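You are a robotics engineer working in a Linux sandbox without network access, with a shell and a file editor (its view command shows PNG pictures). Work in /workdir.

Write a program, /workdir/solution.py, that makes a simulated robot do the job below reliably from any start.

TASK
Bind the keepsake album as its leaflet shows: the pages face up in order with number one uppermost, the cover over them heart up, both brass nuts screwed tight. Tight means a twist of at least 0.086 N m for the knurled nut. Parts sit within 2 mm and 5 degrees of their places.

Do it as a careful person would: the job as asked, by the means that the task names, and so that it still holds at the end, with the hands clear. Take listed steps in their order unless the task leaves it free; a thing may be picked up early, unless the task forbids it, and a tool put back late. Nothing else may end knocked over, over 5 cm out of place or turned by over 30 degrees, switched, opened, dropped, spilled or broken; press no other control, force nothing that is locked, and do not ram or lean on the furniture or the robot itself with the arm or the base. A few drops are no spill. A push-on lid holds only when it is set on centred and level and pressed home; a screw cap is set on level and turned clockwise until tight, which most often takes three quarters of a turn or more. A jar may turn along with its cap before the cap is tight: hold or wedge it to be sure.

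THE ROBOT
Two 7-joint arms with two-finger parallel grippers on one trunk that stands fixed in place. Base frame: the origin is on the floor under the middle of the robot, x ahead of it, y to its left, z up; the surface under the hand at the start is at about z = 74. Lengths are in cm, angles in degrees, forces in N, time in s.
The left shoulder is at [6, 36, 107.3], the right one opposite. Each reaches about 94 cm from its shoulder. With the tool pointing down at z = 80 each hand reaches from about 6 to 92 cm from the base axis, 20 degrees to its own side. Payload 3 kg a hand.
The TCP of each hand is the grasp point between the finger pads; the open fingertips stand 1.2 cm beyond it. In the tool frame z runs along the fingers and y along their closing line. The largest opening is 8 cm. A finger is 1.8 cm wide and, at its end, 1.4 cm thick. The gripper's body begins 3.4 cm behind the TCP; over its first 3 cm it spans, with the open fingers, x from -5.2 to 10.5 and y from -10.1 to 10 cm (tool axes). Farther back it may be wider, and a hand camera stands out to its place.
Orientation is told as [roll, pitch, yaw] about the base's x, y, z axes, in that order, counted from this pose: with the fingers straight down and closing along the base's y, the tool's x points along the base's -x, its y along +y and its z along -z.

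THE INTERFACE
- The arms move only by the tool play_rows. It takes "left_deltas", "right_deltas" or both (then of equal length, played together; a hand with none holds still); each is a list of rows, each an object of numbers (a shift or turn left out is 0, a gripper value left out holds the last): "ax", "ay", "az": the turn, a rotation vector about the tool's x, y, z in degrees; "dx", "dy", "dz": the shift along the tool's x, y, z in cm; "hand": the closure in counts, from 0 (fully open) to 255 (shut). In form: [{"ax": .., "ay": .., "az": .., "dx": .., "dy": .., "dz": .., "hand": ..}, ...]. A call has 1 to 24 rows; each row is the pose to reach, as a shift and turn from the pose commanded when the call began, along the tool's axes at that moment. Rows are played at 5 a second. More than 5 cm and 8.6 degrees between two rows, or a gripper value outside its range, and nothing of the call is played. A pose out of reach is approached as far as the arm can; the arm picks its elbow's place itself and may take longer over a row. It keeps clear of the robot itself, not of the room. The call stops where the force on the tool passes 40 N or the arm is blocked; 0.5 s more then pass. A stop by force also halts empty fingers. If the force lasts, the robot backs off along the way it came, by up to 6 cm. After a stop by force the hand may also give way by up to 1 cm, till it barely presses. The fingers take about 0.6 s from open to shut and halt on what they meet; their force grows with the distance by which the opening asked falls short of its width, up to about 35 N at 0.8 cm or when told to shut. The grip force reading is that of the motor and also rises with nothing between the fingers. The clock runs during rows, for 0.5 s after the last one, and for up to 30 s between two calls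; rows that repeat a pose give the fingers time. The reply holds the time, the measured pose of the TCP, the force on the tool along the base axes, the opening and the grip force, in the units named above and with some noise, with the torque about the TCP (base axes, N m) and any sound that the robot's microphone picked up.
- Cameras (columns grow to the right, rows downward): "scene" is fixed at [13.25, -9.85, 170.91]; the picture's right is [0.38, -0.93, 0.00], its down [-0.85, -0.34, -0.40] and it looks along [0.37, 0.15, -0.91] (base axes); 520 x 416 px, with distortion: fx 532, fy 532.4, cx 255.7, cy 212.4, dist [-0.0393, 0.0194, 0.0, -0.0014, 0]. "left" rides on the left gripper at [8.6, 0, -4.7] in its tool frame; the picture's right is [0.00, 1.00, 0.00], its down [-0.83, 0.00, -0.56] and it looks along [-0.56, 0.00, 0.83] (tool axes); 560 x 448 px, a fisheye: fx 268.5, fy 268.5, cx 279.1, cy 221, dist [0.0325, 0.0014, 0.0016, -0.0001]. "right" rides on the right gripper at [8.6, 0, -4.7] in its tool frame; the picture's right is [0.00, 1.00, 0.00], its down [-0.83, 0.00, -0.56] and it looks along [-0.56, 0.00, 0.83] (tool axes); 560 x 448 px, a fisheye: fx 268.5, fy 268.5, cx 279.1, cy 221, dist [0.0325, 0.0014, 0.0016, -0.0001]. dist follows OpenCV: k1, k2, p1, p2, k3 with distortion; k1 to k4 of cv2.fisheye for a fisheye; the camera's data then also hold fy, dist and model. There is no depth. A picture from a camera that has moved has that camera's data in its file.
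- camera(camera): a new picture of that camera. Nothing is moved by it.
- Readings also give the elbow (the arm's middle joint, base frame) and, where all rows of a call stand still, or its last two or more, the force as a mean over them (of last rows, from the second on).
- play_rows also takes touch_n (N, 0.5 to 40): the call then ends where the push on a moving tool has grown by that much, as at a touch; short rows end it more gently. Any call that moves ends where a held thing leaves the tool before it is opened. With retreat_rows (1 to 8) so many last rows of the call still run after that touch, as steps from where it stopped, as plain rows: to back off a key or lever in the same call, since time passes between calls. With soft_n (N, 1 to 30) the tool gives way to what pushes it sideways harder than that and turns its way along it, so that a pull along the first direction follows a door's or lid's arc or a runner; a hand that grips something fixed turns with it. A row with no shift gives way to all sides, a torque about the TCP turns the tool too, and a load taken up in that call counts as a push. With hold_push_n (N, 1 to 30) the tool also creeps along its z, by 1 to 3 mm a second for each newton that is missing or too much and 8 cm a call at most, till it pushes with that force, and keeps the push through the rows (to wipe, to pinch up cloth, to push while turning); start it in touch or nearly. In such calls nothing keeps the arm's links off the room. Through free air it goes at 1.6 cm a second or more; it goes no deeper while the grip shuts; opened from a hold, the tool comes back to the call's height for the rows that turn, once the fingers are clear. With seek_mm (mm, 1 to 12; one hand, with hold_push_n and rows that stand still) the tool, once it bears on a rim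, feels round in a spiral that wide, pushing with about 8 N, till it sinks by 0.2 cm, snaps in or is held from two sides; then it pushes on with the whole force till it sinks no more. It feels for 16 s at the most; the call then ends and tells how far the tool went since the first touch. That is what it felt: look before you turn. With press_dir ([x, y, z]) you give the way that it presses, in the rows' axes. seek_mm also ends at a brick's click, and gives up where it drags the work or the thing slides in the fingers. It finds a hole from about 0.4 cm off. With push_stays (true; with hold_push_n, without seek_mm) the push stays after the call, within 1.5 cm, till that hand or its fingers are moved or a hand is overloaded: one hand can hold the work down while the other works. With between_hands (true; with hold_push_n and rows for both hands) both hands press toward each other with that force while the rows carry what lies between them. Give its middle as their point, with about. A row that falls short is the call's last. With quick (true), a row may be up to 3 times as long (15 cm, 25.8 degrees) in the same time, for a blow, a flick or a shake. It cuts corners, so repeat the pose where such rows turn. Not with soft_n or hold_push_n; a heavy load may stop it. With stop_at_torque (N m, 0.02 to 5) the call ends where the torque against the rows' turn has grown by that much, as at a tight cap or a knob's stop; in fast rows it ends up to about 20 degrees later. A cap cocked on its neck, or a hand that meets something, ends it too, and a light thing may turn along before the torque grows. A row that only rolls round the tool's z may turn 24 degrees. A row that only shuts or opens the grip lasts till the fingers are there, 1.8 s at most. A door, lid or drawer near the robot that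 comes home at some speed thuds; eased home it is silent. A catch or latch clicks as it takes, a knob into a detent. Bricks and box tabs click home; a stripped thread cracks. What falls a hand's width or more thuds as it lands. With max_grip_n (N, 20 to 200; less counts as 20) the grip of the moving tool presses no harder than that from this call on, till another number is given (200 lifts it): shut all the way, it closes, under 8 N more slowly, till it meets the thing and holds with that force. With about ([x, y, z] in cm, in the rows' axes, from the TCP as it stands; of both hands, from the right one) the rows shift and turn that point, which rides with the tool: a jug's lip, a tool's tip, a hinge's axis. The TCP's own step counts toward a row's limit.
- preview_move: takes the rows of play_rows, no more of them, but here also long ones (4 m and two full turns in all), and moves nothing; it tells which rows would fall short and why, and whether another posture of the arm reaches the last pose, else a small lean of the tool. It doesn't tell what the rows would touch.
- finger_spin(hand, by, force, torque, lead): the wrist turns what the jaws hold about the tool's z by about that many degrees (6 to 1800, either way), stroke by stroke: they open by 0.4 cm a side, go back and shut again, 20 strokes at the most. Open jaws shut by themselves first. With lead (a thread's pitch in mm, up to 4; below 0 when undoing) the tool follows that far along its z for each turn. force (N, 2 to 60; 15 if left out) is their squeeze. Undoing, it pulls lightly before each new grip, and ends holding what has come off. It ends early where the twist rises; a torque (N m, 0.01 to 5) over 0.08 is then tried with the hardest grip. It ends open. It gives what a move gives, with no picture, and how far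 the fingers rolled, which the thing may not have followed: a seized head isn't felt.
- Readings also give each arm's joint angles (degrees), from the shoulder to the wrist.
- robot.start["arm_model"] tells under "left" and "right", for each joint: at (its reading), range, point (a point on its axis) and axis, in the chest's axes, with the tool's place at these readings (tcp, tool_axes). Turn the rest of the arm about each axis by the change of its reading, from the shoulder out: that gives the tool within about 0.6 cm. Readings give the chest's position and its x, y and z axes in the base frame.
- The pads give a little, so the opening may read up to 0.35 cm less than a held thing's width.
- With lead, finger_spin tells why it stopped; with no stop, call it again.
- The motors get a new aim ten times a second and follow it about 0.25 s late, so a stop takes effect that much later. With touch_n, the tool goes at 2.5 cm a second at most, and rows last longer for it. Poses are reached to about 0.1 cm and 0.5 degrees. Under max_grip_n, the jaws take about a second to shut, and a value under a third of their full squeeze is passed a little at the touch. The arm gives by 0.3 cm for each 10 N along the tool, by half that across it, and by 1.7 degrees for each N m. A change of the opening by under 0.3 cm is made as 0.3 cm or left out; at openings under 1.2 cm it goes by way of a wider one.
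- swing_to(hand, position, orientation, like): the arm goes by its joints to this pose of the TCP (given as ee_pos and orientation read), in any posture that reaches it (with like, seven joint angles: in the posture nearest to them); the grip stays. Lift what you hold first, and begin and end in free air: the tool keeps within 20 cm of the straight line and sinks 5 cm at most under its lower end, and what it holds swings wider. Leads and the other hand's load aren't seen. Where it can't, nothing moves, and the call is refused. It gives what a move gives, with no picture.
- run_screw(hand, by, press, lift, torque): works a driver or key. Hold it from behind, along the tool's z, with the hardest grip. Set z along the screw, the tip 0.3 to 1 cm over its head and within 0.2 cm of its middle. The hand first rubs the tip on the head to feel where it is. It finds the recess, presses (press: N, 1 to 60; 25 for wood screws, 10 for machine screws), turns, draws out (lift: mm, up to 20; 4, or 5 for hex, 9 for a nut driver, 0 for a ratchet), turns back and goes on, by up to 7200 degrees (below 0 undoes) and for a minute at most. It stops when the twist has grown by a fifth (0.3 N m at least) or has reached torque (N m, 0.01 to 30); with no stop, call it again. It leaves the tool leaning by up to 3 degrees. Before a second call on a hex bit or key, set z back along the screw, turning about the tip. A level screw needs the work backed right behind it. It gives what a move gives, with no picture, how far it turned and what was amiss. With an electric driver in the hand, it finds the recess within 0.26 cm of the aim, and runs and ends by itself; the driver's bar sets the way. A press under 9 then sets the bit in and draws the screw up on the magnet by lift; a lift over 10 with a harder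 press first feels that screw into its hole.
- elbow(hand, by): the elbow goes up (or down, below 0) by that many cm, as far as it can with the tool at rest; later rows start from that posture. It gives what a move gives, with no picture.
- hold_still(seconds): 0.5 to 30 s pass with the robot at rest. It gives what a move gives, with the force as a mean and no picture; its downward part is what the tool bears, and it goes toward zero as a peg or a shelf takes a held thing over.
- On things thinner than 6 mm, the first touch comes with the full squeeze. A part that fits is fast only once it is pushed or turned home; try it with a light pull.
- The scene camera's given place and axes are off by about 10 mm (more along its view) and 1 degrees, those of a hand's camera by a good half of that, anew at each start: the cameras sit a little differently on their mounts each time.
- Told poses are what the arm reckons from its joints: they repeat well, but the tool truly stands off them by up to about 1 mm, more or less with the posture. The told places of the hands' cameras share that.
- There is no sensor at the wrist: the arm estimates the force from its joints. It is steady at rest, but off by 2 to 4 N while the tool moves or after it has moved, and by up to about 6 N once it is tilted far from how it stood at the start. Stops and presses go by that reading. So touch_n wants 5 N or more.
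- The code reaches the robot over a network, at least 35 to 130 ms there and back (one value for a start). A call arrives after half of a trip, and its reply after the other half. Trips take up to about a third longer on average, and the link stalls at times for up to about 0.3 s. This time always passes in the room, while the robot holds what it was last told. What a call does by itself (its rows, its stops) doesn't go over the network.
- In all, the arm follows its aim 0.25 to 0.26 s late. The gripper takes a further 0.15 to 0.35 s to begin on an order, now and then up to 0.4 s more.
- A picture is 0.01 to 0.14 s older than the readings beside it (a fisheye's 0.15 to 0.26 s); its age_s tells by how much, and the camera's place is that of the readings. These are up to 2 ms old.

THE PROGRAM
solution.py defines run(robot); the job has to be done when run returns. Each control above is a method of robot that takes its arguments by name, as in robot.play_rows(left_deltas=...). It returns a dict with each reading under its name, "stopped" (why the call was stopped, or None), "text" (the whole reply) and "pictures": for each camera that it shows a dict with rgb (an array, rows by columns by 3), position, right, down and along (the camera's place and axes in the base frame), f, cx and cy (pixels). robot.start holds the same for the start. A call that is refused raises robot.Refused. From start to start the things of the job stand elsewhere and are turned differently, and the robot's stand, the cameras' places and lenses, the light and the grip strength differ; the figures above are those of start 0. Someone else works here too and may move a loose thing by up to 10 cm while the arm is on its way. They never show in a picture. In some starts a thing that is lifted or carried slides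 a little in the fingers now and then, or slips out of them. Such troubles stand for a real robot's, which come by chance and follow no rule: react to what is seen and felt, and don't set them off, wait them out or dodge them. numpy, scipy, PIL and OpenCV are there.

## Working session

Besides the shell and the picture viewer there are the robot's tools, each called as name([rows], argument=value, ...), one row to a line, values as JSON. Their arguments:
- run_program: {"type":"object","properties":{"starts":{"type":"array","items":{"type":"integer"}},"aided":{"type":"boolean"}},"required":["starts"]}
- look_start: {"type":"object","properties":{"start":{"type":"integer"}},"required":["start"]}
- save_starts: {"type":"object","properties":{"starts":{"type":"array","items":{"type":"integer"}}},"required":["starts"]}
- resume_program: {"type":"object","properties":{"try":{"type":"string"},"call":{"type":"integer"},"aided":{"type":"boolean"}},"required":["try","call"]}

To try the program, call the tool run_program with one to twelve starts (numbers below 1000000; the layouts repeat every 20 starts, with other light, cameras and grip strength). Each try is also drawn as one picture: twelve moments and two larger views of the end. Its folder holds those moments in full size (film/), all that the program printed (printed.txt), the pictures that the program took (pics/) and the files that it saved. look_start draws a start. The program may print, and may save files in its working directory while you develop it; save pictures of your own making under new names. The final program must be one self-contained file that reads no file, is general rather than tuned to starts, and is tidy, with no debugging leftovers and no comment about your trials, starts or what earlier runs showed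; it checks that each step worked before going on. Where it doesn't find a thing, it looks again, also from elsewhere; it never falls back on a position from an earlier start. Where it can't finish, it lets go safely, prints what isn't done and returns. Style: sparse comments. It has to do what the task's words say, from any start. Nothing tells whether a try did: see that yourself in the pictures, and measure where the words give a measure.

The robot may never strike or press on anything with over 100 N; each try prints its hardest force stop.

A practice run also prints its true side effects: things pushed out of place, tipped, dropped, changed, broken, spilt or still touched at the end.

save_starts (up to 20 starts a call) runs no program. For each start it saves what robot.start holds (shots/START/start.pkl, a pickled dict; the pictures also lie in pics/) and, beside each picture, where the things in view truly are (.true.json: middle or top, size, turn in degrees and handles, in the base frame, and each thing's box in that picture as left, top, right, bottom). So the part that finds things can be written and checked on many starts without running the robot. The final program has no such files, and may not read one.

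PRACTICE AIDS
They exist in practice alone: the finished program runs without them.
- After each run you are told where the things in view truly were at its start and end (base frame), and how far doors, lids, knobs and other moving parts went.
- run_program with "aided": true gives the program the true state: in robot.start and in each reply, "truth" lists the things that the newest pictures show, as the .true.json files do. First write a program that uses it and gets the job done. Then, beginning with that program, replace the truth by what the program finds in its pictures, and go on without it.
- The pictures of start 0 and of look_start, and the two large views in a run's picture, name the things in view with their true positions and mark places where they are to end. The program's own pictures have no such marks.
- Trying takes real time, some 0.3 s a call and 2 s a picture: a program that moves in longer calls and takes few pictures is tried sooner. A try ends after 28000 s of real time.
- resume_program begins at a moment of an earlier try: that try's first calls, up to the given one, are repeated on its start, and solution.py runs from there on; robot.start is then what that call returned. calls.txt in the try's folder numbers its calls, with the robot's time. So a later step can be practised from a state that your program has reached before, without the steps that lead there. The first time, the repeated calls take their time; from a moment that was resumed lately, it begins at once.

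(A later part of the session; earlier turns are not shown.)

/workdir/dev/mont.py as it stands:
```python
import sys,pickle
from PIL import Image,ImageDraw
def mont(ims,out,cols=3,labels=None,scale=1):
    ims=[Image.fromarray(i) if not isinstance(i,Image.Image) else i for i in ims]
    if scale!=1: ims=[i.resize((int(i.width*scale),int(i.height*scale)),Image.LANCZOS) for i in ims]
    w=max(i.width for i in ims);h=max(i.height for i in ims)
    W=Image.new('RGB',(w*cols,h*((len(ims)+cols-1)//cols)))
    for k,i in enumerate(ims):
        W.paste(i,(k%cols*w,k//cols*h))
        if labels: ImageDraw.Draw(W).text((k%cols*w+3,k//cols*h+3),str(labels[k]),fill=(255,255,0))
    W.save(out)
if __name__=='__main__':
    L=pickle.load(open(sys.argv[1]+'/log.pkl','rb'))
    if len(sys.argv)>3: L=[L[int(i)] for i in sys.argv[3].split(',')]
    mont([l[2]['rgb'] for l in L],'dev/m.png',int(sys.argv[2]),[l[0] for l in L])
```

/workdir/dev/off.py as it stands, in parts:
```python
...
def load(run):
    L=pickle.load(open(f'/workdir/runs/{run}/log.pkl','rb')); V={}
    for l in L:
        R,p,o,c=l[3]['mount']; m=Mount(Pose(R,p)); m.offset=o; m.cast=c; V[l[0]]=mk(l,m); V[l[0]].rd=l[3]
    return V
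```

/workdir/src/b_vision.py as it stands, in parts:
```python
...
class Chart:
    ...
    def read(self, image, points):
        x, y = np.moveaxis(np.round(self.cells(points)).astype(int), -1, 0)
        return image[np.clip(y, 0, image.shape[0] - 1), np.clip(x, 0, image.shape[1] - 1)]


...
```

```bash
cd /workdir && cat dev/mk.sh dev/trace.py dev/wrap.py dev/off.py
```

```text
#!/bin/bash
cd /workdir; cat src/*.py $@ dev/trace.py dev/wrap.py > solution.py; python3 -m py_compile solution.py; date


# ---- dev trace
def _fmt(x):
    if isinstance(x, Fit): return 'Fit(%s %.2f)' % (_fmt(x.pose), x.share)
    if isinstance(x, Pose): return '<%s r%s>' % (x.p, np.round(rotvec(x.R), 1) if x.R[2,2] > -0.5 else 'f'+str(np.round(rotvec(x.R@FLIP), 1)))
    if isinstance(x, Arm): return x.side
    if isinstance(x, Sheet): return x.name
    if isinstance(x, (View, Job, Chart, Posts, Nut, Mount)): return type(x).__name__[0]
    if isinstance(x, (list, tuple)): return '[' + ' '.join(_fmt(a) for a in x) + ']'
    if isinstance(x, (float, np.floating)): return '%.2f' % x
    return str(x)
_depth = [0]
def _truth(names):
    return ' '.join('%s%s y%s t%s' % (t['name'][-5:], t['centre'], t['yaw'], t['tilt']) for t in REC.last.get('truth', []) if any(n in t['name'] for n in names))
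def _trace(owner, name, enter=False, truth=False):
    f = owner[name] if isinstance(owner, dict) else getattr(owner, name)
    def g(*a, **k):
        pad = ' ' * _depth[0]
        if enter: print('%s[%d t%.0f] > %s %s' % (pad, REC.n, REC.last['t'], name, _fmt([x for x in a if not isinstance(x, Job)])))
        _depth[0] += 1
        try: r = f(*a, **k)
        finally: _depth[0] -= 1
        names = [x.name.replace('the ', '') for x in a if isinstance(x, Sheet)] or ['nut']
        print('%s[%d] %s -> %s %s' % (pad, REC.n, name, _fmt(r), _truth(names) if truth else ''))
        return r
    if isinstance(owner, dict): owner[name] = g
    else: setattr(owner, name, g)
for _n in ('bind', 'fasten', 'calibrate', 'find_album', 'look_for', 'pick_nut', 'stage_nut', 'start_nut', 'screw', 'put_down'): _trace(Job, _n, True, _n != 'calibrate')
for _n in ('locate_sheet', 'pick_sheet', 'held_sheet', 'thread_sheet', 'seated', 'nut_gap'): _trace(Job, _n, False, True)
for _n in ('measure_posts', 'next_spot', 'plan_grasp'): _trace(Job, _n)
for _n in ('calibrate', 'measure_nut', 'closed_end'): _trace(globals(), _n)
_trace(Arm, 'lower')
_fit = fit
FITS = []
def fit(shape, start, views, *a, **k):
    r = _fit(shape, start, views, *a, **k)
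    import sys
    who = sys._getframe(1).f_code.co_name
    if who in ('measure_posts', 'find_album', 'seated', 'start_nut', 'nut_gap', 'held_sheet'): print(' ' * _depth[0], ' fit', who, _fmt(r))
    return r
_look = Arm.look
def _lk(s):
    v = _look(s); REC.log[-1][3]['mount'] = (s.mount.seat.R, s.mount.seat.p, s.mount.offset.copy(), s.mount.cast.copy()); return v
Arm.look = _lk


# ---- dev wrapper
import pickle as _pk, time as _tm
class _Rec:
    def __init__(s, r):
        s._r = r; s.start = r.start; s.Refused = r.Refused; s.log = []; s.last = dict(r.start); s.n = 0
    def __getattr__(s, name):
        f = getattr(s._r, name)
        def g(**k):
            s.n += 1
            try: o = f(**k)
            except s.Refused as e:
                print('  REFUSED', name, e); raise
            if name != 'preview_move':
                s.last.update({a: b for a, b in o.items() if a != 'pictures'})
                if o.get('stopped'): print('  [%d] STOP' % s.n, name, o['stopped'][:150])
                if 'out of reach' in o['text']: print('  [%d] SHORT' % s.n, [l for l in o['text'].split('\n') if 'out of reach' in l][0][:250])
            if name == 'camera':
                c = k['camera']; s.log.append((s.n, c, o['pictures'][c], dict(s.last)))
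            return o
        return g
_run = run
def run(robot):
    global REC
    np.set_printoptions(precision=2, suppress=True, linewidth=200)
    REC = _Rec(robot)
    try: _run(REC)
    finally: _pk.dump(REC.log, open('log.pkl', 'wb'))
import sys,pickle,time
sys.path.insert(0,'/workdir/dev')
import glob
exec(''.join(open(f).read() for f in sorted(glob.glob('/workdir/src/*.py'))))
from mont import mont
np.set_printoptions(precision=2,suppress=True,linewidth=200)
class FakeRobot:
    def __init__(s,n): s.start=pickle.load(open(f'/workdir/shots/{n}/start.pkl','rb'))
def mk(l,m):
    return View(l[2],m,l[3][l[1]+'_width'])
SEAT=Pose(Rotation.from_matrix(np.array([[0,1,0],[-0.8272,0,-0.5619],[-0.5619,0,0.8272]]).T).as_matrix(),np.array([8.55,0,-4.78]))
def draw(shape,pose,v,k=2,crop=None):
    im=cv2.resize(np.uint8(255*(v.rgb/255)**0.75),None,fx=k,fy=k,interpolation=cv2.INTER_CUBIC)
    e=find_edges(shape,pose,v,2)
    if e is not None:
        p,uv,n,w=e; q=v.project(pose(p))
        for a,b,c in zip(q,uv,w):
            cv2.circle(im,tuple(np.int32(np.round((a+.5)*k-.5))),1,(0,255,255) if c>0.3 and np.linalg.norm(a-b)<1 else (255,0,0),-1)
    else: q=v.project(pose.p[None])
    if crop: im=cv2.getRectSubPix(im,(crop[0]*k,crop[1]*k),tuple(map(float,(q.min(0)+q.max(0))/2*k)))
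    return im
def load(run):
    L=pickle.load(open(f'/workdir/runs/{run}/log.pkl','rb')); V={}
    for l in L:
        R,p,o,c=l[3]['mount']; m=Mount(Pose(R,p)); m.offset=o; m.cast=c; V[l[0]]=mk(l,m); V[l[0]].rd=l[3]
    return V
```

```bash
cd /workdir && ls runs/008_start8 && cut -c1-220 runs/008_start8/printed.txt | tail -130
```

```text
calls.txt
film
film.png
log.pkl
pics
printed.txt
solution.py
 [107] thread_sheet -> True three[50.2, 4.3, 75.9] y-90.0 t0
    fit seated Fit(<[50.24  4.21 76.16] r[ 0.6  0.2 89.9]> 1.00)
 [110] seated -> True three[50.2, 4.3, 75.9] y-90.0 t0
[110] bind -> None three[50.2, 4.3, 75.9] y-90.0 t0
[110 t145] > bind [page two]
  [118] locate_sheet -> [<[57.76 29.31 76.32] r[ 0.2 -0.2 89.9]> V] e two[57.7, 29.4, 76.1] y-90.0 t0
  [120] lower -> 0.00 
 [121] pick_sheet -> <[0.01 0.   0.63] rf[0. 0. 0.]> e two[57.7, 29.4, 76.1] y-90.0 t1
     fit held_sheet Fit(<[50.22  1.62 78.8 ] r[ 0.5  0.3 89.4]> 0.88)
  [126] held_sheet -> <[ 0.03 -0.    0.66] rf[0.7 0.2 0.2]> e two[50.2, 1.7, 78.6] y-90.0 t1
     fit measure_posts Fit(<[50.26  4.25 75.41] r[ 0.   0.  89.9]> 0.91)
  [126] measure_posts -> True 
  [128] lower -> 0.00 
     fit held_sheet Fit(<[50.22  4.26 77.52] r[-0.1 -0.2 90. ]> 0.86)
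  [130] held_sheet -> <[ 0.04 -0.    0.66] rf[0.7 0.2 0.2]> e two[50.2, 4.4, 77.3] y-90.0 t0
  [131] lower -> 0.00 
 [132] thread_sheet -> True e two[50.1, 4.3, 76.2] y-91.0 t0
    fit seated Fit(<[50.13  4.21 76.5 ] r[ 0.4 -0.1 89.2]> 0.95)
 [135] seated -> True e two[50.1, 4.3, 76.2] y-91.0 t0
[135] bind -> None e two[50.1, 4.3, 76.2] y-91.0 t0
[135 t177] > bind [page one]
  [144] locate_sheet -> [<[ 47.66 -20.63  76.18] r[ 0.1  0.2 89.8]> V] e one[47.7, -20.6, 76.1] y-90.0 t0
  [146] lower -> 0.00 
 [147] pick_sheet -> <[-0.02  0.    0.63] rf[0. 0. 0.]> e one[47.7, -20.6, 76.1] y-90.0 t1
     fit held_sheet Fit(<[50.22  1.67 78.49] r[ 0.4 -0.3 89.6]> 0.94)
  [152] held_sheet -> <[0.03 0.01 0.99] rf[0.3 0.3 0.1]> e one[50.2, 1.7, 78.4] y-90.0 t0
     fit measure_posts Fit(<[50.14  4.26 75.58] r[ 0.   0.  88.6]> 0.52)
     fit measure_posts Fit(<[50.25  4.8  75.76] r[ 0.  -0.  90.1]> 0.31)
     fit measure_posts Fit(<[50.16  3.79 75.77] r[ 0.  -0.  89.4]> 0.31)
     fit measure_posts Fit(<[50.15  4.3  75.28] r[ 0.   0.  89.9]> 0.88)
  [152] measure_posts -> True 
  [153] STOP play_rows stopped in row 4 (right hand): the held thing left the tool; the commanded pose is now the measured one
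  [154] lower -> 0.00 
 [154] thread_sheet -> False e one[50.1, 2.8, 76.6] y-89.0 t0
 [155 t208] > look_for [page one]
 [160] look_for -> None e one[50.1, 2.8, 76.6] y-89.0 t0
  [167] locate_sheet -> [<[50.09  2.63 76.8 ] r[ 0.1 -0.  90.7]> V] e one[50.1, 2.8, 76.6] y-89.0 t0
  [169] lower -> 0.00 
 [170] pick_sheet -> <[-0.01  0.    0.96] rf[0. 0. 0.]> e one[50.1, 2.8, 76.6] y-89.0 t0
     fit held_sheet Fit(<[50.11  1.67 78.66] r[ 0.1  0.2 89.9]> 0.95)
  [175] held_sheet -> <[0.02 0.   0.96] rf[0.4 0.1 0.1]> e one[50.1, 1.8, 78.5] y-90.0 t0
     fit measure_posts Fit(<[50.17  4.21 75.42] r[ 0.   0.  89.9]> 0.93)
  [175] measure_posts -> True 
  [177] lower -> 0.00 
     fit held_sheet Fit(<[50.17  4.18 77.47] r[ 0.1  0.1 89.9]> 0.93)
  [179] held_sheet -> <[ 0.02 -0.    0.96] rf[0.3 0.2 0.1]> e one[50.1, 4.3, 77.3] y-90.0 t0
  [180] lower -> 0.00 
 [181] thread_sheet -> True e one[50.1, 4.3, 76.6] y-90.0 t0
    fit seated Fit(<[50.18  4.16 76.82] r[ 0.1 -0.3 89.8]> 0.95)
 [184] seated -> True e one[50.1, 4.3, 76.6] y-90.0 t0
[184] bind -> None e one[50.1, 4.3, 76.6] y-90.0 t0
[184 t246] > bind [the cover]
  [192] locate_sheet -> [<[37.76 29.31 76.3 ] r[ 0.4  0.3 89.9]> V] cover[37.7, 29.4, 76.1] y-90.0 t0 posts[50.1, 4.3, 76.3] y-90.0 t0
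  [194] lower -> 0.00 
 [195] pick_sheet -> <[ 0.03 -0.    0.53] rf[0. 0. 0.]> cover[37.7, 29.4, 76.2] y-90.0 t1 posts[50.1, 4.3, 76.3] y-90.0 t0
     fit held_sheet Fit(<[50.14  1.59 78.95] r[-1.  -1.  89.8]> 0.99)
  [200] held_sheet -> <[ 0.03 -0.01  0.46] rf[-1.1  0.2  0.1]> cover[50.1, 1.7, 78.7] y-90.0 t1 posts[50.1, 4.3, 76.3] y-90.0 t0
     fit measure_posts Fit(<[50.17  4.22 75.41] r[ 0.   0.  89.9]> 0.86)
  [200] measure_posts -> True 
  [202] lower -> 0.00 
     fit held_sheet Fit(<[50.19  4.18 77.61] r[ 0.1 -0.1 89.8]> 0.97)
  [204] held_sheet -> <[ 0.03 -0.01  0.46] rf[-1.2  0.2  0.1]> cover[50.2, 4.3, 77.3] y-90.0 t0 posts[50.1, 4.3, 76.3] y-90.0 t0
  [205] lower -> 0.00 
 [206] thread_sheet -> True cover[50.2, 4.3, 76.9] y-90.0 t0 posts[50.1, 4.3, 76.3] y-90.0 t0
    fit seated Fit(<[50.22  4.2  77.16] r[ 0.2  0.1 89.7]> 0.82)
 [209] seated -> True cover[50.2, 4.3, 76.9] y-90.0 t0 posts[50.1, 4.3, 76.3] y-90.0 t0
[209] bind -> None cover[50.2, 4.3, 76.9] y-90.0 t0 posts[50.1, 4.3, 76.3] y-90.0 t0
[209 t278] > fasten [1]
 [214] next_spot -> [42.51 -5.98 75.68] 
 [214 t285] > pick_nut [left [42.51 -5.98 75.68]]
  [222] measure_nut -> <[42.51 -5.91 75.59] r[ 0.  0. -0.]> 
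  [222] closed_end -> [ 0. -0.  1.] 
  [222] plan_grasp -> [<[42.51 -5.91 76.4 ] rf[  0.    0.  179.9]> 3.20] 
  [225] measure_nut -> <[42.51 -5.9  75.61] r[0. 0. 0.]> 
  [225] closed_end -> [ 0. -0.  1.] 
  [225] plan_grasp -> [<[42.51 -5.9  76.4 ] rf[  0.    0.  179.9]> 3.20] 
  [228] lower -> 0.00 
 [229] pick_nut -> <[ 0.   -0.    0.78] rf[   0.1   -0.  -180. ]> d nut[42.5, -5.8, 75.6] y26.0 t0 d nut[33.5, -1.8, 75.5] y-172.0 t0
 [229 t304] > start_nut [left <[ 0.   -0.    0.78] rf[   0.1   -0.  -180. ]> 1]
     fit measure_posts Fit(<[50.23  4.26 75.41] r[ 0.   0.  89.9]> 0.85)
  [236] measure_posts -> True 
    fit start_nut Fit(<[51.1   9.99 79.19] r[-0.1 -0.5  0. ]> 0.97)
  [238] STOP play_rows stopped in row 4 (left hand): the force on the tool changed by as much as was asked; the commanded pose now lies on the row's line, as far along as th
  [239] STOP play_rows stopped in row 3 (left hand): the force on the tool changed by as much as was asked; the commanded pose now lies on the row's line, as far along as th
  [239] lower -> 0.29 
 [239] start_nut -> True d nut[48.3, 10.1, 78.3] y26.0 t0 d nut[33.5, -1.8, 75.5] y-173.0 t0
 [239 t316] > screw [left 1]
  [241] STOP finger_spin the twist at the wrist rose to the torque asked for
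     fit nut_gap Fit(<[48.33 10.11 77.89] r[-0.1  0.5  0. ]> 0.94)
     fit nut_gap Fit(<[48.32 10.11 77.9 ] r[-0.1  0.6  0. ]> 0.94)
  [250] nut_gap -> 0.16 d nut[48.3, 10.2, 77.8] y126.0 t0 d nut[33.5, -1.8, 75.5] y-172.0 t0
 [250] screw -> 0.16 d nut[48.3, 10.2, 77.8] y126.0 t0 d nut[33.5, -1.8, 75.5] y-172.0 t0
[250] fasten -> None d nut[48.3, 10.2, 77.8] y126.0 t0 d nut[33.5, -1.8, 75.5] y-172.0 t0
[250 t438] > fasten [-1]
 [250] next_spot -> [33.49 -1.94 75.68] 
 [250 t438] > pick_nut [left [33.49 -1.94 75.68]]
  [259] measure_nut -> <[33.51 -1.89 75.58] r[ 0. -0. -0.]> 
  [259] closed_end -> [-0. -0.  1.] 
  [259] plan_grasp -> [<[33.51 -1.89 76.4 ] rf[  0.    0.  179.9]> 3.20] 
  [262] measure_nut -> <[33.51 -1.9  75.61] r[-0. -0. -0.]> 
  [262] closed_end -> [-0.  0.  1.] 
  [262] plan_grasp -> [<[33.51 -1.9  76.4 ] rf[  0.    0.  179.9]> 3.20] 
  [265] lower -> 0.00 
 [266] pick_nut -> <[-0.02  0.    0.77] rf[   0.2   -0.  -180. ]> d nut[48.3, 10.2, 77.8] y126.0 t0 d nut[33.5, -1.8, 75.6] y-172.0 t1
 [266 t456] > start_nut [left <[-0.02  0.    0.77] rf[   0.2   -0.  -180. ]> -1]
  [268] STOP play_rows stopped in row 13 (left hand): the held thing left the tool; the commanded pose is now the measured one
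 [268] start_nut -> False d nut[48.3, 10.2, 77.8] y126.0 t0 d nut[59.4, 10.1, 75.5] y-169.0 t0
 [273] next_spot -> [59.38  9.95 75.68] 
 [273 t467] > pick_nut [left [59.38  9.95 75.68]]
  [281] measure_nut -> <[59.45 10.02 75.57] r[ 0. -0.  0.]> 
  [281] closed_end -> [-0. -0.  1.] 
  [281] plan_grasp -> [<[59.45 10.02 76.4 ] rf[  0.    0.  179.9]> 3.20] 
  [284] measure_nut -> <[59.48 10.04 75.56] r[ 0. -0.  0.]> 
  [284] closed_end -> [-0. -0.  1.] 
  [284] plan_grasp -> [<[59.48 10.04 76.4 ] rf[  0.    0.  179.9]> 3.20] 
  [287] lower -> 0.00 
 [288] pick_nut -> <[0.   0.   0.77] rf[   0.2   -0.  -180. ]> d nut[48.3, 10.2, 77.8] y126.0 t0 d nut[59.4, 10.1, 75.6] y-169.0 t0
 [288 t485] > start_nut [left <[0.   0.   0.77] rf[   0.2   -0.  -180. ]> -1]
     fit measure_posts Fit(<[50.27  4.31 75.47] r[ 0.   0.  89.9]> 0.83)
  [295] measure_posts -> True 
    fit start_nut Fit(<[54.91 10.   79.22] r[-0.   0.8  0.1]> 0.94)
  [297] lower -> 0.00 
 [297] start_nut -> True d nut[48.3, 10.2, 77.8] y126.0 t0 d nut[52.1, 10.2, 78.2] y-169.0 t0
 [297 t496] > screw [left -1]
  [299] STOP finger_spin the twist at the wrist rose to the torque asked for
     fit nut_gap Fit(<[52.11 10.16 77.83] r[-0.6 -0.  -0. ]> 0.82)
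     fit nut_gap Fit(<[52.11 10.16 77.83] r[-0.7  0.1 -0. ]> 0.82)
  [308] nut_gap -> 0.03 d nut[48.3, 10.2, 77.8] y126.0 t0 d nut[52.1, 10.2, 77.8] y-73.0 t0
 [308] screw -> 0.03 d nut[48.3, 10.2, 77.8] y126.0 t0 d nut[52.1, 10.2, 77.8] y-73.0 t0
[308] fasten -> None d nut[48.3, 10.2, 77.8] y126.0 t0 d nut[52.1, 10.2, 77.8] y-73.0 t0
```

View /workdir/start0/pics/000_scene.png

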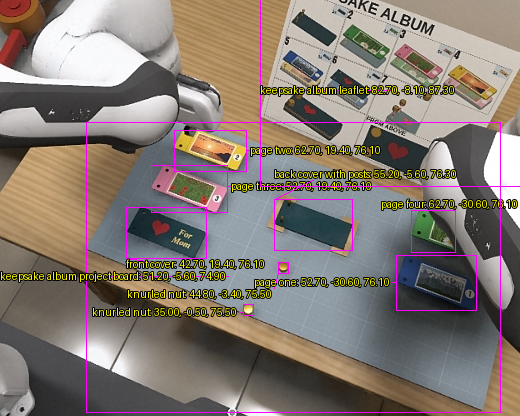

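```bash
cd /workdir && python3 -c "
exec(open('dev/off.py').read())
for r in ('008_start0','008_start8'):
    V=load(r)
    ks=sorted(V)
    print(r,ks)
    for k in ks[-1:]:
        for t in V[k].rd['truth']: print(t)
    for k in ks:
        if k>180:
            print(k,' '.join('%s%s y%s'%(t['name'][-4:],t['centre'],t['yaw']) for t in V[k].rd['truth'] if ('page' in t['name'] or 'cover' in t['name'])))
"; cat runs/008_start8/calls.txt | tail -20 | cut -c1-250
```

```text
008_start0 [4, 8, 12, 15, 18, 21, 24, 27, 30, 34, 37, 42, 45, 53, 57, 63, 68, 71, 74, 77, 80, 83, 86, 90, 93, 101, 105, 110, 115, 118, 126, 130, 135, 141, 144, 152, 156, 161, 167, 170, 178, 182, 187, 192, 197, 200, 203, 211, 214, 225, 228, 233, 238, 243, 247, 251, 254, 259, 264, 269, 273, 278, 283, 287, 292, 297, 301, 305, 308, 311, 325, 328, 331, 339, 342, 352, 355]
{'name': 'page four', 'centre': [55.3, -5.7, 75.6], 'size': [14.0, 5.6, 0.3], 'yaw': -89.0, 'tilt': 0, 'foot_top_z': [75.4, 75.7]}
{'name': 'page three', 'centre': [55.3, -5.7, 75.9], 'size': [14.0, 5.6, 0.3], 'yaw': -89.0, 'tilt': 0, 'foot_top_z': [75.7, 76.1]}
{'name': 'page two', 'centre': [55.1, -5.7, 76.2], 'size': [14.0, 5.6, 0.3], 'yaw': -90.0, 'tilt': 0, 'foot_top_z': [76.1, 76.4]}
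{'name': 'page one', 'centre': [55.3, -5.7, 76.6], 'size': [14.0, 5.6, 0.3], 'yaw': -89.0, 'tilt': 0, 'foot_top_z': [76.4, 76.7]}
{'name': 'front cover', 'centre': [55.2, -5.7, 76.9], 'size': [14.0, 5.6, 0.4], 'yaw': -89.0, 'tilt': 0, 'foot_top_z': [76.7, 77.1]}
{'name': 'knurled nut', 'centre': [57.1, 0.2, 77.8], 'size': [1.8, 1.8, 1.3], 'yaw': 29.0, 'tilt': 0, 'foot_top_z': [77.1, 78.4]}
{'name': 'knurled nut', 'centre': [53.3, 0.2, 77.8], 'size': [1.8, 1.8, 1.3], 'yaw': 73.0, 'tilt': 0, 'foot_top_z': [77.1, 78.4]}
{'name': 'back cover with posts', 'centre': [55.2, -5.6, 76.3], 'size': [14.0, 5.6, 2.8], 'yaw': -90.0, 'tilt': 0, 'foot_top_z': [74.9, 77.7]}
{'name': 'keepsake album project board', 'centre': [51.2, -5.6, 74.9], 'size': [76.0, 34.0, 1.9], 'yaw': -90.0, 'tilt': 0, 'foot_top_z': [74.0, 75.9]}
{'name': 'keepsake album leaflet', 'centre': [82.7, -8.1, 87.3], 'size': [42.0, 19.3, 26.5], 'yaw': -94.0, 'tilt': 0, 'foot_top_z': [74.0, 100.5]}
{'name': 'cardboard base', 'centre': [71.0, 42.4, 74.5], 'size': [10.6, 23.8, 1.0], 'yaw': 90.0, 'tilt': 0, 'foot_top_z': [74.0, 75.0]}
182 four[55.3, -5.6, 75.5] y-90.0 hree[55.3, -5.6, 75.9] y-90.0  two[55.1, -5.6, 76.2] y-90.0  one[55.3, -5.6, 76.5] y-90.0 over[55.2, -5.6, 77.4] y-90.0 osts[55.2, -5.6, 76.3] y-90.0
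187 four[55.4, -5.6, 75.6] y-89.0 hree[55.3, -5.6, 75.9] y-89.0  two[55.2, -5.6, 76.2] y-90.0  one[55.4, -5.6, 76.6] y-89.0 over[55.3, -5.6, 76.9] y-89.0 osts[55.2, -5.6, 76.3] y-90.0
192 four[55.4, -5.6, 75.6] y-89.0 hree[55.3, -5.6, 75.9] y-89.0  two[55.2, -5.6, 76.2] y-90.0  one[55.4, -5.6, 76.6] y-89.0 over[55.3, -5.6, 76.9] y-89.0 osts[55.2, -5.6, 76.3] y-90.0
197 four[55.4, -5.6, 75.6] y-89.0 hree[55.3, -5.6, 75.9] y-89.0  two[55.2, -5.6, 76.2] y-90.0  one[55.4, -5.6, 76.6] y-89.0 over[55.3, -5.6, 76.9] y-89.0 osts[55.2, -5.6, 76.3] y-90.0
200 four[55.4, -5.6, 75.6] y-89.0 hree[55.3, -5.6, 75.9] y-89.0  two[55.2, -5.6, 76.2] y-90.0  one[55.4, -5.6, 76.6] y-89.0 over[55.3, -5.6, 76.9] y-89.0 osts[55.2, -5.6, 76.3] y-90.0
203 four[55.4, -5.6, 75.6] y-89.0 hree[55.3, -5.6, 75.9] y-89.0  two[55.2, -5.6, 76.2] y-90.0  one[55.4, -5.6, 76.6] y-89.0 over[55.3, -5.6, 76.9] y-89.0 osts[55.2, -5.6, 76.3] y-90.0
211 four[55.4, -5.6, 75.6] y-89.0 hree[55.3, -5.6, 75.9] y-89.0  two[55.2, -5.6, 76.2] y-90.0  one[55.4, -5.6, 76.6] y-89.0 over[55.3, -5.6, 76.9] y-89.0 osts[55.2, -5.6, 76.3] y-90.0
214 four[55.4, -5.6, 75.6] y-89.0 hree[55.3, -5.6, 75.9] y-89.0  two[55.2, -5.6, 76.2] y-90.0  one[55.4, -5.6, 76.6] y-89.0 over[55.3, -5.6, 76.9] y-89.0 osts[55.2, -5.6, 76.3] y-90.0
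225 four[55.4, -5.6, 75.6] y-89.0 hree[55.3, -5.6, 75.9] y-89.0  two[55.2, -5.6, 76.2] y-90.0  one[55.4, -5.6, 76.6] y-89.0 over[55.3, -5.6, 76.9] y-89.0 osts[55.2, -5.5, 76.3] y-90.0
228 four[55.4, -5.6, 75.6] y-89.0 hree[55.3, -5.6, 75.9] y-89.0  two[55.2, -5.6, 76.2] y-90.0  one[55.4, -5.6, 76.6] y-89.0 over[55.3, -5.6, 76.9] y-89.0 osts[55.2, -5.5, 76.3] y-90.0
233 four[55.4, -5.6, 75.6] y-89.0 hree[55.3, -5.6, 75.9] y-89.0  two[55.2, -5.6, 76.2] y-90.0  one[55.4, -5.6, 76.6] y-89.0 over[55.3, -5.6, 76.9] y-89.0 osts[55.2, -5.5, 76.3] y-90.0
238 four[55.4, -5.6, 75.6] y-89.0 hree[55.3, -5.6, 75.9] y-89.0  two[55.2, -5.6, 76.2] y-90.0  one[55.4, -5.6, 76.6] y-89.0 over[55.3, -5.6, 76.9] y-89.0 osts[55.2, -5.5, 76.3] y-90.0
243 four[55.4, -5.6, 75.6] y-89.0 hree[55.3, -5.6, 75.9] y-89.0  two[55.2, -5.6, 76.2] y-90.0  one[55.4, -5.6, 76.6] y-89.0 over[55.3, -5.6, 76.9] y-89.0 osts[55.2, -5.5, 76.3] y-90.0
247 four[55.4, -5.6, 75.6] y-89.0 hree[55.3, -5.6, 75.9] y-89.0  two[55.2, -5.6, 76.2] y-90.0  one[55.4, -5.6, 76.6] y-89.0 over[55.3, -5.6, 76.9] y-89.0 osts[55.2, -5.5, 76.3] y-90.0
251 four[55.4, -5.6, 75.6] y-89.0 hree[55.3, -5.6, 75.9] y-89.0  two[55.2, -5.6, 76.2] y-90.0  one[55.4, -5.6, 76.6] y-89.0 over[55.3, -5.6, 76.9] y-89.0 osts[55.2, -5.5, 76.3] y-90.0
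254 four[55.4, -5.6, 75.6] y-89.0 hree[55.3, -5.6, 75.9] y-89.0  two[55.2, -5.6, 76.2] y-90.0  one[55.4, -5.6, 76.6] y-89.0 over[55.3, -5.6, 76.9] y-89.0 osts[55.2, -5.5, 76.3] y-90.0
259 four[55.4, -5.6, 75.6] y-89.0 hree[55.3, -5.6, 75.9] y-89.0  two[55.2, -5.6, 76.2] y-90.0  one[55.4, -5.6, 76.6] y-89.0 over[55.3, -5.6, 76.9] y-89.0 osts[55.2, -5.5, 76.3] y-90.0
264 four[55.4, -5.6, 75.6] y-89.0 hree[55.3, -5.6, 75.9] y-89.0  two[55.2, -5.6, 76.2] y-90.0  one[55.4, -5.6, 76.6] y-89.0 over[55.3, -5.6, 76.9] y-89.0 osts[55.2, -5.5, 76.3] y-90.0
269 four[55.4, -5.6, 75.6] y-89.0 hree[55.3, -5.6, 75.9] y-89.0  two[55.2, -5.6, 76.2] y-90.0  one[55.4, -5.6, 76.6] y-89.0 over[55.3, -5.6, 76.9] y-89.0 osts[55.2, -5.5, 76.3] y-90.0
273 four[55.4, -5.6, 75.6] y-89.0 hree[55.3, -5.6, 75.9] y-89.0  two[55.2, -5.6, 76.2] y-90.0  one[55.4, -5.6, 76.6] y-89.0 over[55.3, -5.6, 76.9] y-89.0 osts[55.2, -5.5, 76.3] y-90.0
278 four[55.4, -5.6, 75.6] y-89.0 hree[55.3, -5.6, 75.9] y-89.0  two[55.2, -5.6, 76.2] y-90.0  one[55.4, -5.6, 76.6] y-89.0 over[55.3, -5.6, 76.9] y-89.0 osts[55.2, -5.5, 76.3] y-90.0
283 four[55.4, -5.6, 75.6] y-89.0 hree[55.3, -5.6, 75.9] y-89.0  two[55.2, -5.6, 76.2] y-90.0  one[55.4, -5.6, 76.6] y-89.0 over[55.3, -5.6, 76.9] y-89.0 osts[55.2, -5.5, 76.3] y-90.0
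287 four[55.4, -5.6, 75.6] y-89.0 hree[55.3, -5.6, 75.9] y-89.0  two[55.2, -5.6, 76.2] y-90.0  one[55.4, -5.6, 76.6] y-89.0 over[55.3, -5.6, 76.9] y-89.0 osts[55.2, -5.5, 76.3] y-90.0
292 four[55.4, -5.6, 75.6] y-89.0 hree[55.3, -5.6, 75.9] y-89.0  two[55.2, -5.6, 76.2] y-90.0  one[55.4, -5.6, 76.6] y-89.0 over[55.3, -5.6, 76.9] y-89.0 osts[55.2, -5.5, 76.3] y-90.0
297 four[55.4, -5.6, 75.6] y-89.0 hree[55.3, -5.6, 75.9] y-89.0  two[55.2, -5.6, 76.2] y-90.0  one[55.4, -5.6, 76.6] y-89.0 over[55.3, -5.6, 76.9] y-89.0 osts[55.2, -5.5, 76.3] y-90.0
301 four[55.4, -5.6, 75.6] y-89.0 hree[55.3, -5.6, 75.9] y-89.0  two[55.2, -5.6, 76.2] y-90.0  one[55.4, -5.6, 76.6] y-89.0 over[55.3, -5.6, 76.9] y-89.0 osts[55.2, -5.5, 76.3] y-90.0
305 four[55.4, -5.6, 75.6] y-89.0 hree[55.3, -5.6, 75.9] y-89.0  two[55.2, -5.6, 76.2] y-90.0  one[55.4, -5.6, 76.6] y-89.0 over[55.3, -5.6, 76.9] y-89.0 osts[55.2, -5.5, 76.3] y-90.0
308 four[55.4, -5.6, 75.6] y-89.0 hree[55.3, -5.6, 75.9] y-89.0  two[55.2, -5.6, 76.2] y-90.0  one[55.4, -5.6, 76.6] y-89.0 over[55.3, -5.6, 76.9] y-89.0 osts[55.2, -5.5, 76.3] y-90.0
311 four[55.4, -5.6, 75.6] y-89.0 hree[55.3, -5.6, 75.9] y-89.0  two[55.2, -5.6, 76.2] y-90.0  one[55.4, -5.6, 76.6] y-89.0 over[55.3, -5.6, 76.9] y-89.0 osts[55.2, -5.5, 76.3] y-90.0
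325 four[55.4, -5.6, 75.6] y-89.0 hree[55.3, -5.6, 75.9] y-89.0  two[55.2, -5.6, 76.2] y-90.0  one[55.4, -5.6, 76.6] y-89.0 over[55.3, -5.6, 76.9] y-89.0 osts[55.2, -5.5, 76.3] y-90.0
328 four[55.4, -5.6, 75.6] y-89.0 hree[55.3, -5.6, 75.9] y-89.0  two[55.2, -5.6, 76.2] y-90.0  one[55.4, -5.6, 76.6] y-89.0 over[55.3, -5.6, 76.9] y-89.0 osts[55.2, -5.5, 76.3] y-90.0
331 four[55.4, -5.6, 75.6] y-89.0 hree[55.3, -5.6, 75.9] y-89.0  two[55.2, -5.6, 76.2] y-90.0  one[55.4, -5.6, 76.6] y-89.0 over[55.3, -5.6, 76.9] y-89.0 osts[55.2, -5.5, 76.3] y-90.0
339 four[55.4, -5.6, 75.6] y-89.0 hree[55.3, -5.6, 75.9] y-89.0  two[55.2, -5.6, 76.2] y-90.0  one[55.4, -5.6, 76.6] y-89.0 over[55.3, -5.6, 76.9] y-89.0 osts[55.2, -5.5, 76.3] y-90.0
342 four[55.4, -5.6, 75.6] y-89.0 hree[55.3, -5.6, 75.9] y-89.0  two[55.2, -5.6, 76.2] y-90.0  one[55.4, -5.6, 76.6] y-89.0 over[55.3, -5.6, 76.9] y-89.0 osts[55.2, -5.5, 76.3] y-90.0
352 four[55.3, -5.7, 75.6] y-89.0 hree[55.3, -5.7, 75.9] y-89.0  two[55.1, -5.7, 76.2] y-90.0  one[55.3, -5.7, 76.6] y-89.0 over[55.2, -5.7, 76.9] y-89.0 osts[55.2, -5.6, 76.3] y-90.0
355 four[55.3, -5.7, 75.6] y-89.0 hree[55.3, -5.7, 75.9] y-89.0  two[55.1, -5.7, 76.2] y-90.0  one[55.3, -5.7, 76.6] y-89.0 over[55.2, -5.7, 76.9] y-89.0 osts[55.2, -5.6, 76.3] y-90.0
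008_start8 [4, 8, 12, 15, 18, 21, 24, 27, 30, 34, 37, 42, 45, 53, 57, 63, 68, 71, 74, 77, 80, 83, 86, 90, 93, 101, 105, 110, 115, 118, 126, 130, 135, 141, 144, 152, 160, 164, 167, 175, 179, 184, 189, 192, 200, 204, 209, 214, 219, 222, 225, 233, 236, 247, 250, 256, 259, 262, 273, 278, 281, 284, 292, 295, 305, 308]
{'name': 'page four', 'centre': [50.1, 4.4, 75.6], 'size': [14.0, 5.6, 0.3], 'yaw': -91.0, 'tilt': 0, 'foot_top_z': [75.4, 75.7]}
{'name': 'page three', 'centre': [50.0, 4.4, 75.9], 'size': [14.0, 5.6, 0.3], 'yaw': -91.0, 'tilt': 0, 'foot_top_z': [75.7, 76.1]}
{'name': 'page two', 'centre': [50.2, 4.4, 76.2], 'size': [14.0, 5.6, 0.3], 'yaw': -90.0, 'tilt': 0, 'foot_top_z': [76.1, 76.4]}
{'name': 'page one', 'centre': [50.2, 4.4, 76.6], 'size': [14.0, 5.6, 0.3], 'yaw': -90.0, 'tilt': 0, 'foot_top_z': [76.4, 76.7]}
{'name': 'front cover', 'centre': [50.2, 4.4, 76.9], 'size': [14.0, 5.6, 0.4], 'yaw': -90.0, 'tilt': 0, 'foot_top_z': [76.7, 77.1]}
{'name': 'knurled nut', 'centre': [48.3, 10.2, 77.8], 'size': [1.8, 1.8, 1.3], 'yaw': 126.0, 'tilt': 0, 'foot_top_z': [77.1, 78.4]}
{'name': 'knurled nut', 'centre': [52.1, 10.2, 77.8], 'size': [1.8, 1.8, 1.3], 'yaw': -73.0, 'tilt': 0, 'foot_top_z': [77.1, 78.4]}
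{'name': 'back cover with posts', 'centre': [50.2, 4.4, 76.3], 'size': [14.0, 5.6, 2.8], 'yaw': -90.0, 'tilt': 0, 'foot_top_z': [74.9, 77.7]}
{'name': 'keepsake album project board', 'centre': [46.2, 4.4, 74.9], 'size': [76.0, 34.0, 1.9], 'yaw': -90.0, 'tilt': 0, 'foot_top_z': [74.0, 75.9]}
{'name': 'keepsake album leaflet', 'centre': [76.5, 1.8, 87.3], 'size': [42.0, 19.3, 26.5], 'yaw': -86.0, 'tilt': 0, 'foot_top_z': [74.0, 100.5]}
184 four[49.9, 4.3, 75.6] y-91.0 hree[49.9, 4.3, 75.9] y-91.0  two[50.1, 4.3, 76.2] y-90.0  one[50.1, 4.3, 76.6] y-90.0 over[37.7, 29.4, 76.1] y-90.0 osts[50.1, 4.3, 76.3] y-90.0
189 four[49.9, 4.3, 75.6] y-91.0 hree[49.9, 4.3, 75.9] y-91.0  two[50.1, 4.3, 76.2] y-90.0  one[50.1, 4.3, 76.6] y-90.0 over[37.7, 29.4, 76.1] y-90.0 osts[50.1, 4.3, 76.3] y-90.0
192 four[49.9, 4.3, 75.6] y-91.0 hree[49.9, 4.3, 75.9] y-91.0  two[50.1, 4.3, 76.2] y-90.0  one[50.1, 4.3, 76.6] y-90.0 over[37.7, 29.4, 76.1] y-90.0 osts[50.1, 4.3, 76.3] y-90.0
200 four[49.9, 4.3, 75.6] y-91.0 hree[49.9, 4.3, 75.9] y-91.0  two[50.1, 4.3, 76.2] y-90.0  one[50.1, 4.3, 76.6] y-90.0 over[50.1, 1.7, 78.7] y-90.0 osts[50.1, 4.3, 76.3] y-90.0
204 four[49.9, 4.3, 75.6] y-91.0 hree[49.9, 4.3, 75.9] y-91.0  two[50.1, 4.3, 76.2] y-90.0  one[50.1, 4.3, 76.5] y-90.0 over[50.2, 4.3, 77.3] y-90.0 osts[50.1, 4.3, 76.3] y-90.0
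209 four[50.0, 4.3, 75.6] y-91.0 hree[49.9, 4.3, 75.9] y-91.0  two[50.0, 4.3, 76.2] y-90.0  one[50.0, 4.3, 76.6] y-90.0 over[50.2, 4.3, 76.9] y-90.0 osts[50.1, 4.3, 76.3] y-90.0
214 four[50.0, 4.3, 75.6] y-91.0 hree[49.9, 4.3, 75.9] y-91.0  two[50.0, 4.3, 76.2] y-90.0  one[50.0, 4.3, 76.6] y-90.0 over[50.2, 4.3, 76.9] y-90.0 osts[50.1, 4.3, 76.3] y-90.0
219 four[50.0, 4.3, 75.6] y-91.0 hree[49.9, 4.3, 75.9] y-91.0  two[50.0, 4.3, 76.2] y-90.0  one[50.0, 4.3, 76.6] y-90.0 over[50.2, 4.3, 76.9] y-90.0 osts[50.1, 4.3, 76.3] y-90.0
222 four[50.0, 4.3, 75.6] y-91.0 hree[49.9, 4.3, 75.9] y-91.0  two[50.0, 4.3, 76.2] y-90.0  one[50.0, 4.3, 76.6] y-90.0 over[50.2, 4.3, 76.9] y-90.0 osts[50.1, 4.3, 76.3] y-90.0
225 four[50.0, 4.3, 75.6] y-91.0 hree[49.9, 4.3, 75.9] y-91.0  two[50.0, 4.3, 76.2] y-90.0  one[50.0, 4.3, 76.6] y-90.0 over[50.2, 4.3, 76.9] y-90.0 osts[50.1, 4.3, 76.3] y-90.0
233 four[50.0, 4.3, 75.6] y-91.0 hree[49.9, 4.3, 75.9] y-91.0  two[50.0, 4.3, 76.2] y-90.0  one[50.0, 4.3, 76.6] y-90.0 over[50.2, 4.3, 76.9] y-90.0 osts[50.1, 4.3, 76.3] y-90.0
236 four[50.0, 4.3, 75.6] y-91.0 hree[49.9, 4.3, 75.9] y-91.0  two[50.0, 4.3, 76.2] y-90.0  one[50.0, 4.3, 76.6] y-90.0 over[50.2, 4.3, 76.9] y-90.0 osts[50.1, 4.3, 76.3] y-90.0
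247 four[50.1, 4.4, 75.6] y-91.0 hree[50.1, 4.4, 75.9] y-91.0  two[50.2, 4.3, 76.2] y-91.0  one[50.2, 4.3, 76.6] y-91.0 over[50.2, 4.3, 76.9] y-90.0 osts[50.2, 4.4, 76.3] y-90.0
250 four[50.1, 4.4, 75.6] y-91.0 hree[50.1, 4.4, 75.9] y-91.0  two[50.2, 4.3, 76.2] y-91.0  one[50.2, 4.3, 76.6] y-91.0 over[50.2, 4.3, 76.9] y-90.0 osts[50.2, 4.4, 76.3] y-90.0
256 four[50.1, 4.4, 75.6] y-91.0 hree[50.1, 4.4, 75.9] y-91.0  two[50.2, 4.3, 76.2] y-91.0  one[50.2, 4.3, 76.6] y-91.0 over[50.2, 4.3, 76.9] y-90.0 osts[50.2, 4.4, 76.3] y-90.0
259 four[50.1, 4.4, 75.6] y-91.0 hree[50.1, 4.4, 75.9] y-91.0  two[50.2, 4.3, 76.2] y-91.0  one[50.2, 4.3, 76.6] y-91.0 over[50.2, 4.3, 76.9] y-90.0 osts[50.2, 4.4, 76.3] y-90.0
262 four[50.1, 4.4, 75.6] y-91.0 hree[50.1, 4.4, 75.9] y-91.0  two[50.2, 4.3, 76.2] y-91.0  one[50.2, 4.3, 76.6] y-91.0 over[50.2, 4.3, 76.9] y-90.0 osts[50.2, 4.4, 76.3] y-90.0
273 four[50.1, 4.4, 75.6] y-91.0 hree[50.1, 4.4, 75.9] y-91.0  two[50.2, 4.3, 76.2] y-91.0  one[50.2, 4.3, 76.6] y-91.0 over[50.2, 4.3, 76.9] y-90.0 osts[50.2, 4.4, 76.3] y-90.0
278 four[50.1, 4.4, 75.6] y-91.0 hree[50.1, 4.4, 75.9] y-91.0  two[50.2, 4.3, 76.2] y-91.0  one[50.2, 4.3, 76.6] y-91.0 over[50.2, 4.3, 76.9] y-90.0 osts[50.2, 4.4, 76.3] y-90.0
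281 four[50.1, 4.4, 75.6] y-91.0 hree[50.1, 4.4, 75.9] y-91.0  two[50.2, 4.3, 76.2] y-91.0  one[50.2, 4.3, 76.6] y-91.0 over[50.2, 4.3, 76.9] y-90.0 osts[50.2, 4.4, 76.3] y-90.0
284 four[50.1, 4.4, 75.6] y-91.0 hree[50.1, 4.4, 75.9] y-91.0  two[50.2, 4.3, 76.2] y-91.0  one[50.2, 4.3, 76.6] y-91.0 over[50.2, 4.3, 76.9] y-90.0 osts[50.2, 4.4, 76.3] y-90.0
292 four[50.1, 4.4, 75.6] y-91.0 hree[50.1, 4.4, 75.9] y-91.0  two[50.2, 4.3, 76.2] y-91.0  one[50.2, 4.3, 76.6] y-91.0 over[50.2, 4.3, 76.9] y-90.0 osts[50.2, 4.4, 76.3] y-90.0
295 four[50.1, 4.4, 75.6] y-91.0 hree[50.1, 4.4, 75.9] y-91.0  two[50.2, 4.3, 76.2] y-91.0  one[50.2, 4.3, 76.6] y-91.0 over[50.2, 4.3, 76.9] y-90.0 osts[50.2, 4.4, 76.3] y-90.0
305 four[50.1, 4.4, 75.6] y-91.0 hree[50.0, 4.4, 75.9] y-91.0  two[50.2, 4.4, 76.2] y-90.0  one[50.2, 4.4, 76.6] y-90.0 over[50.2, 4.4, 76.9] y-90.0 osts[50.2, 4.4, 76.3] y-90.0
308 four[50.1, 4.4, 75.6] y-91.0 hree[50.0, 4.4, 75.9] y-91.0  two[50.2, 4.4, 76.2] y-90.0  one[50.2, 4.4, 76.6] y-90.0 over[50.2, 4.4, 76.9] y-90.0 osts[50.2, 4.4, 76.3] y-90.0
291 489.0 s hold_still
292 489.1 s camera
293 490.5 s play_rows
294 491.6 s hold_still
295 491.7 s camera
296 493.4 s play_rows
297 495.5 s play_rows
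298 557.9 s finger_spin
299 613.1 s finger_spin
300 614.3 s play_rows
301 615.7 s play_rows
302 618.2 s swing_to
303 619.3 s play_rows
304 620.4 s hold_still
305 620.5 s camera
306 621.7 s play_rows
307 622.8 s hold_still
308 622.9 s camera
309 624.2 s play_rows
310 626.7 s swing_to
```

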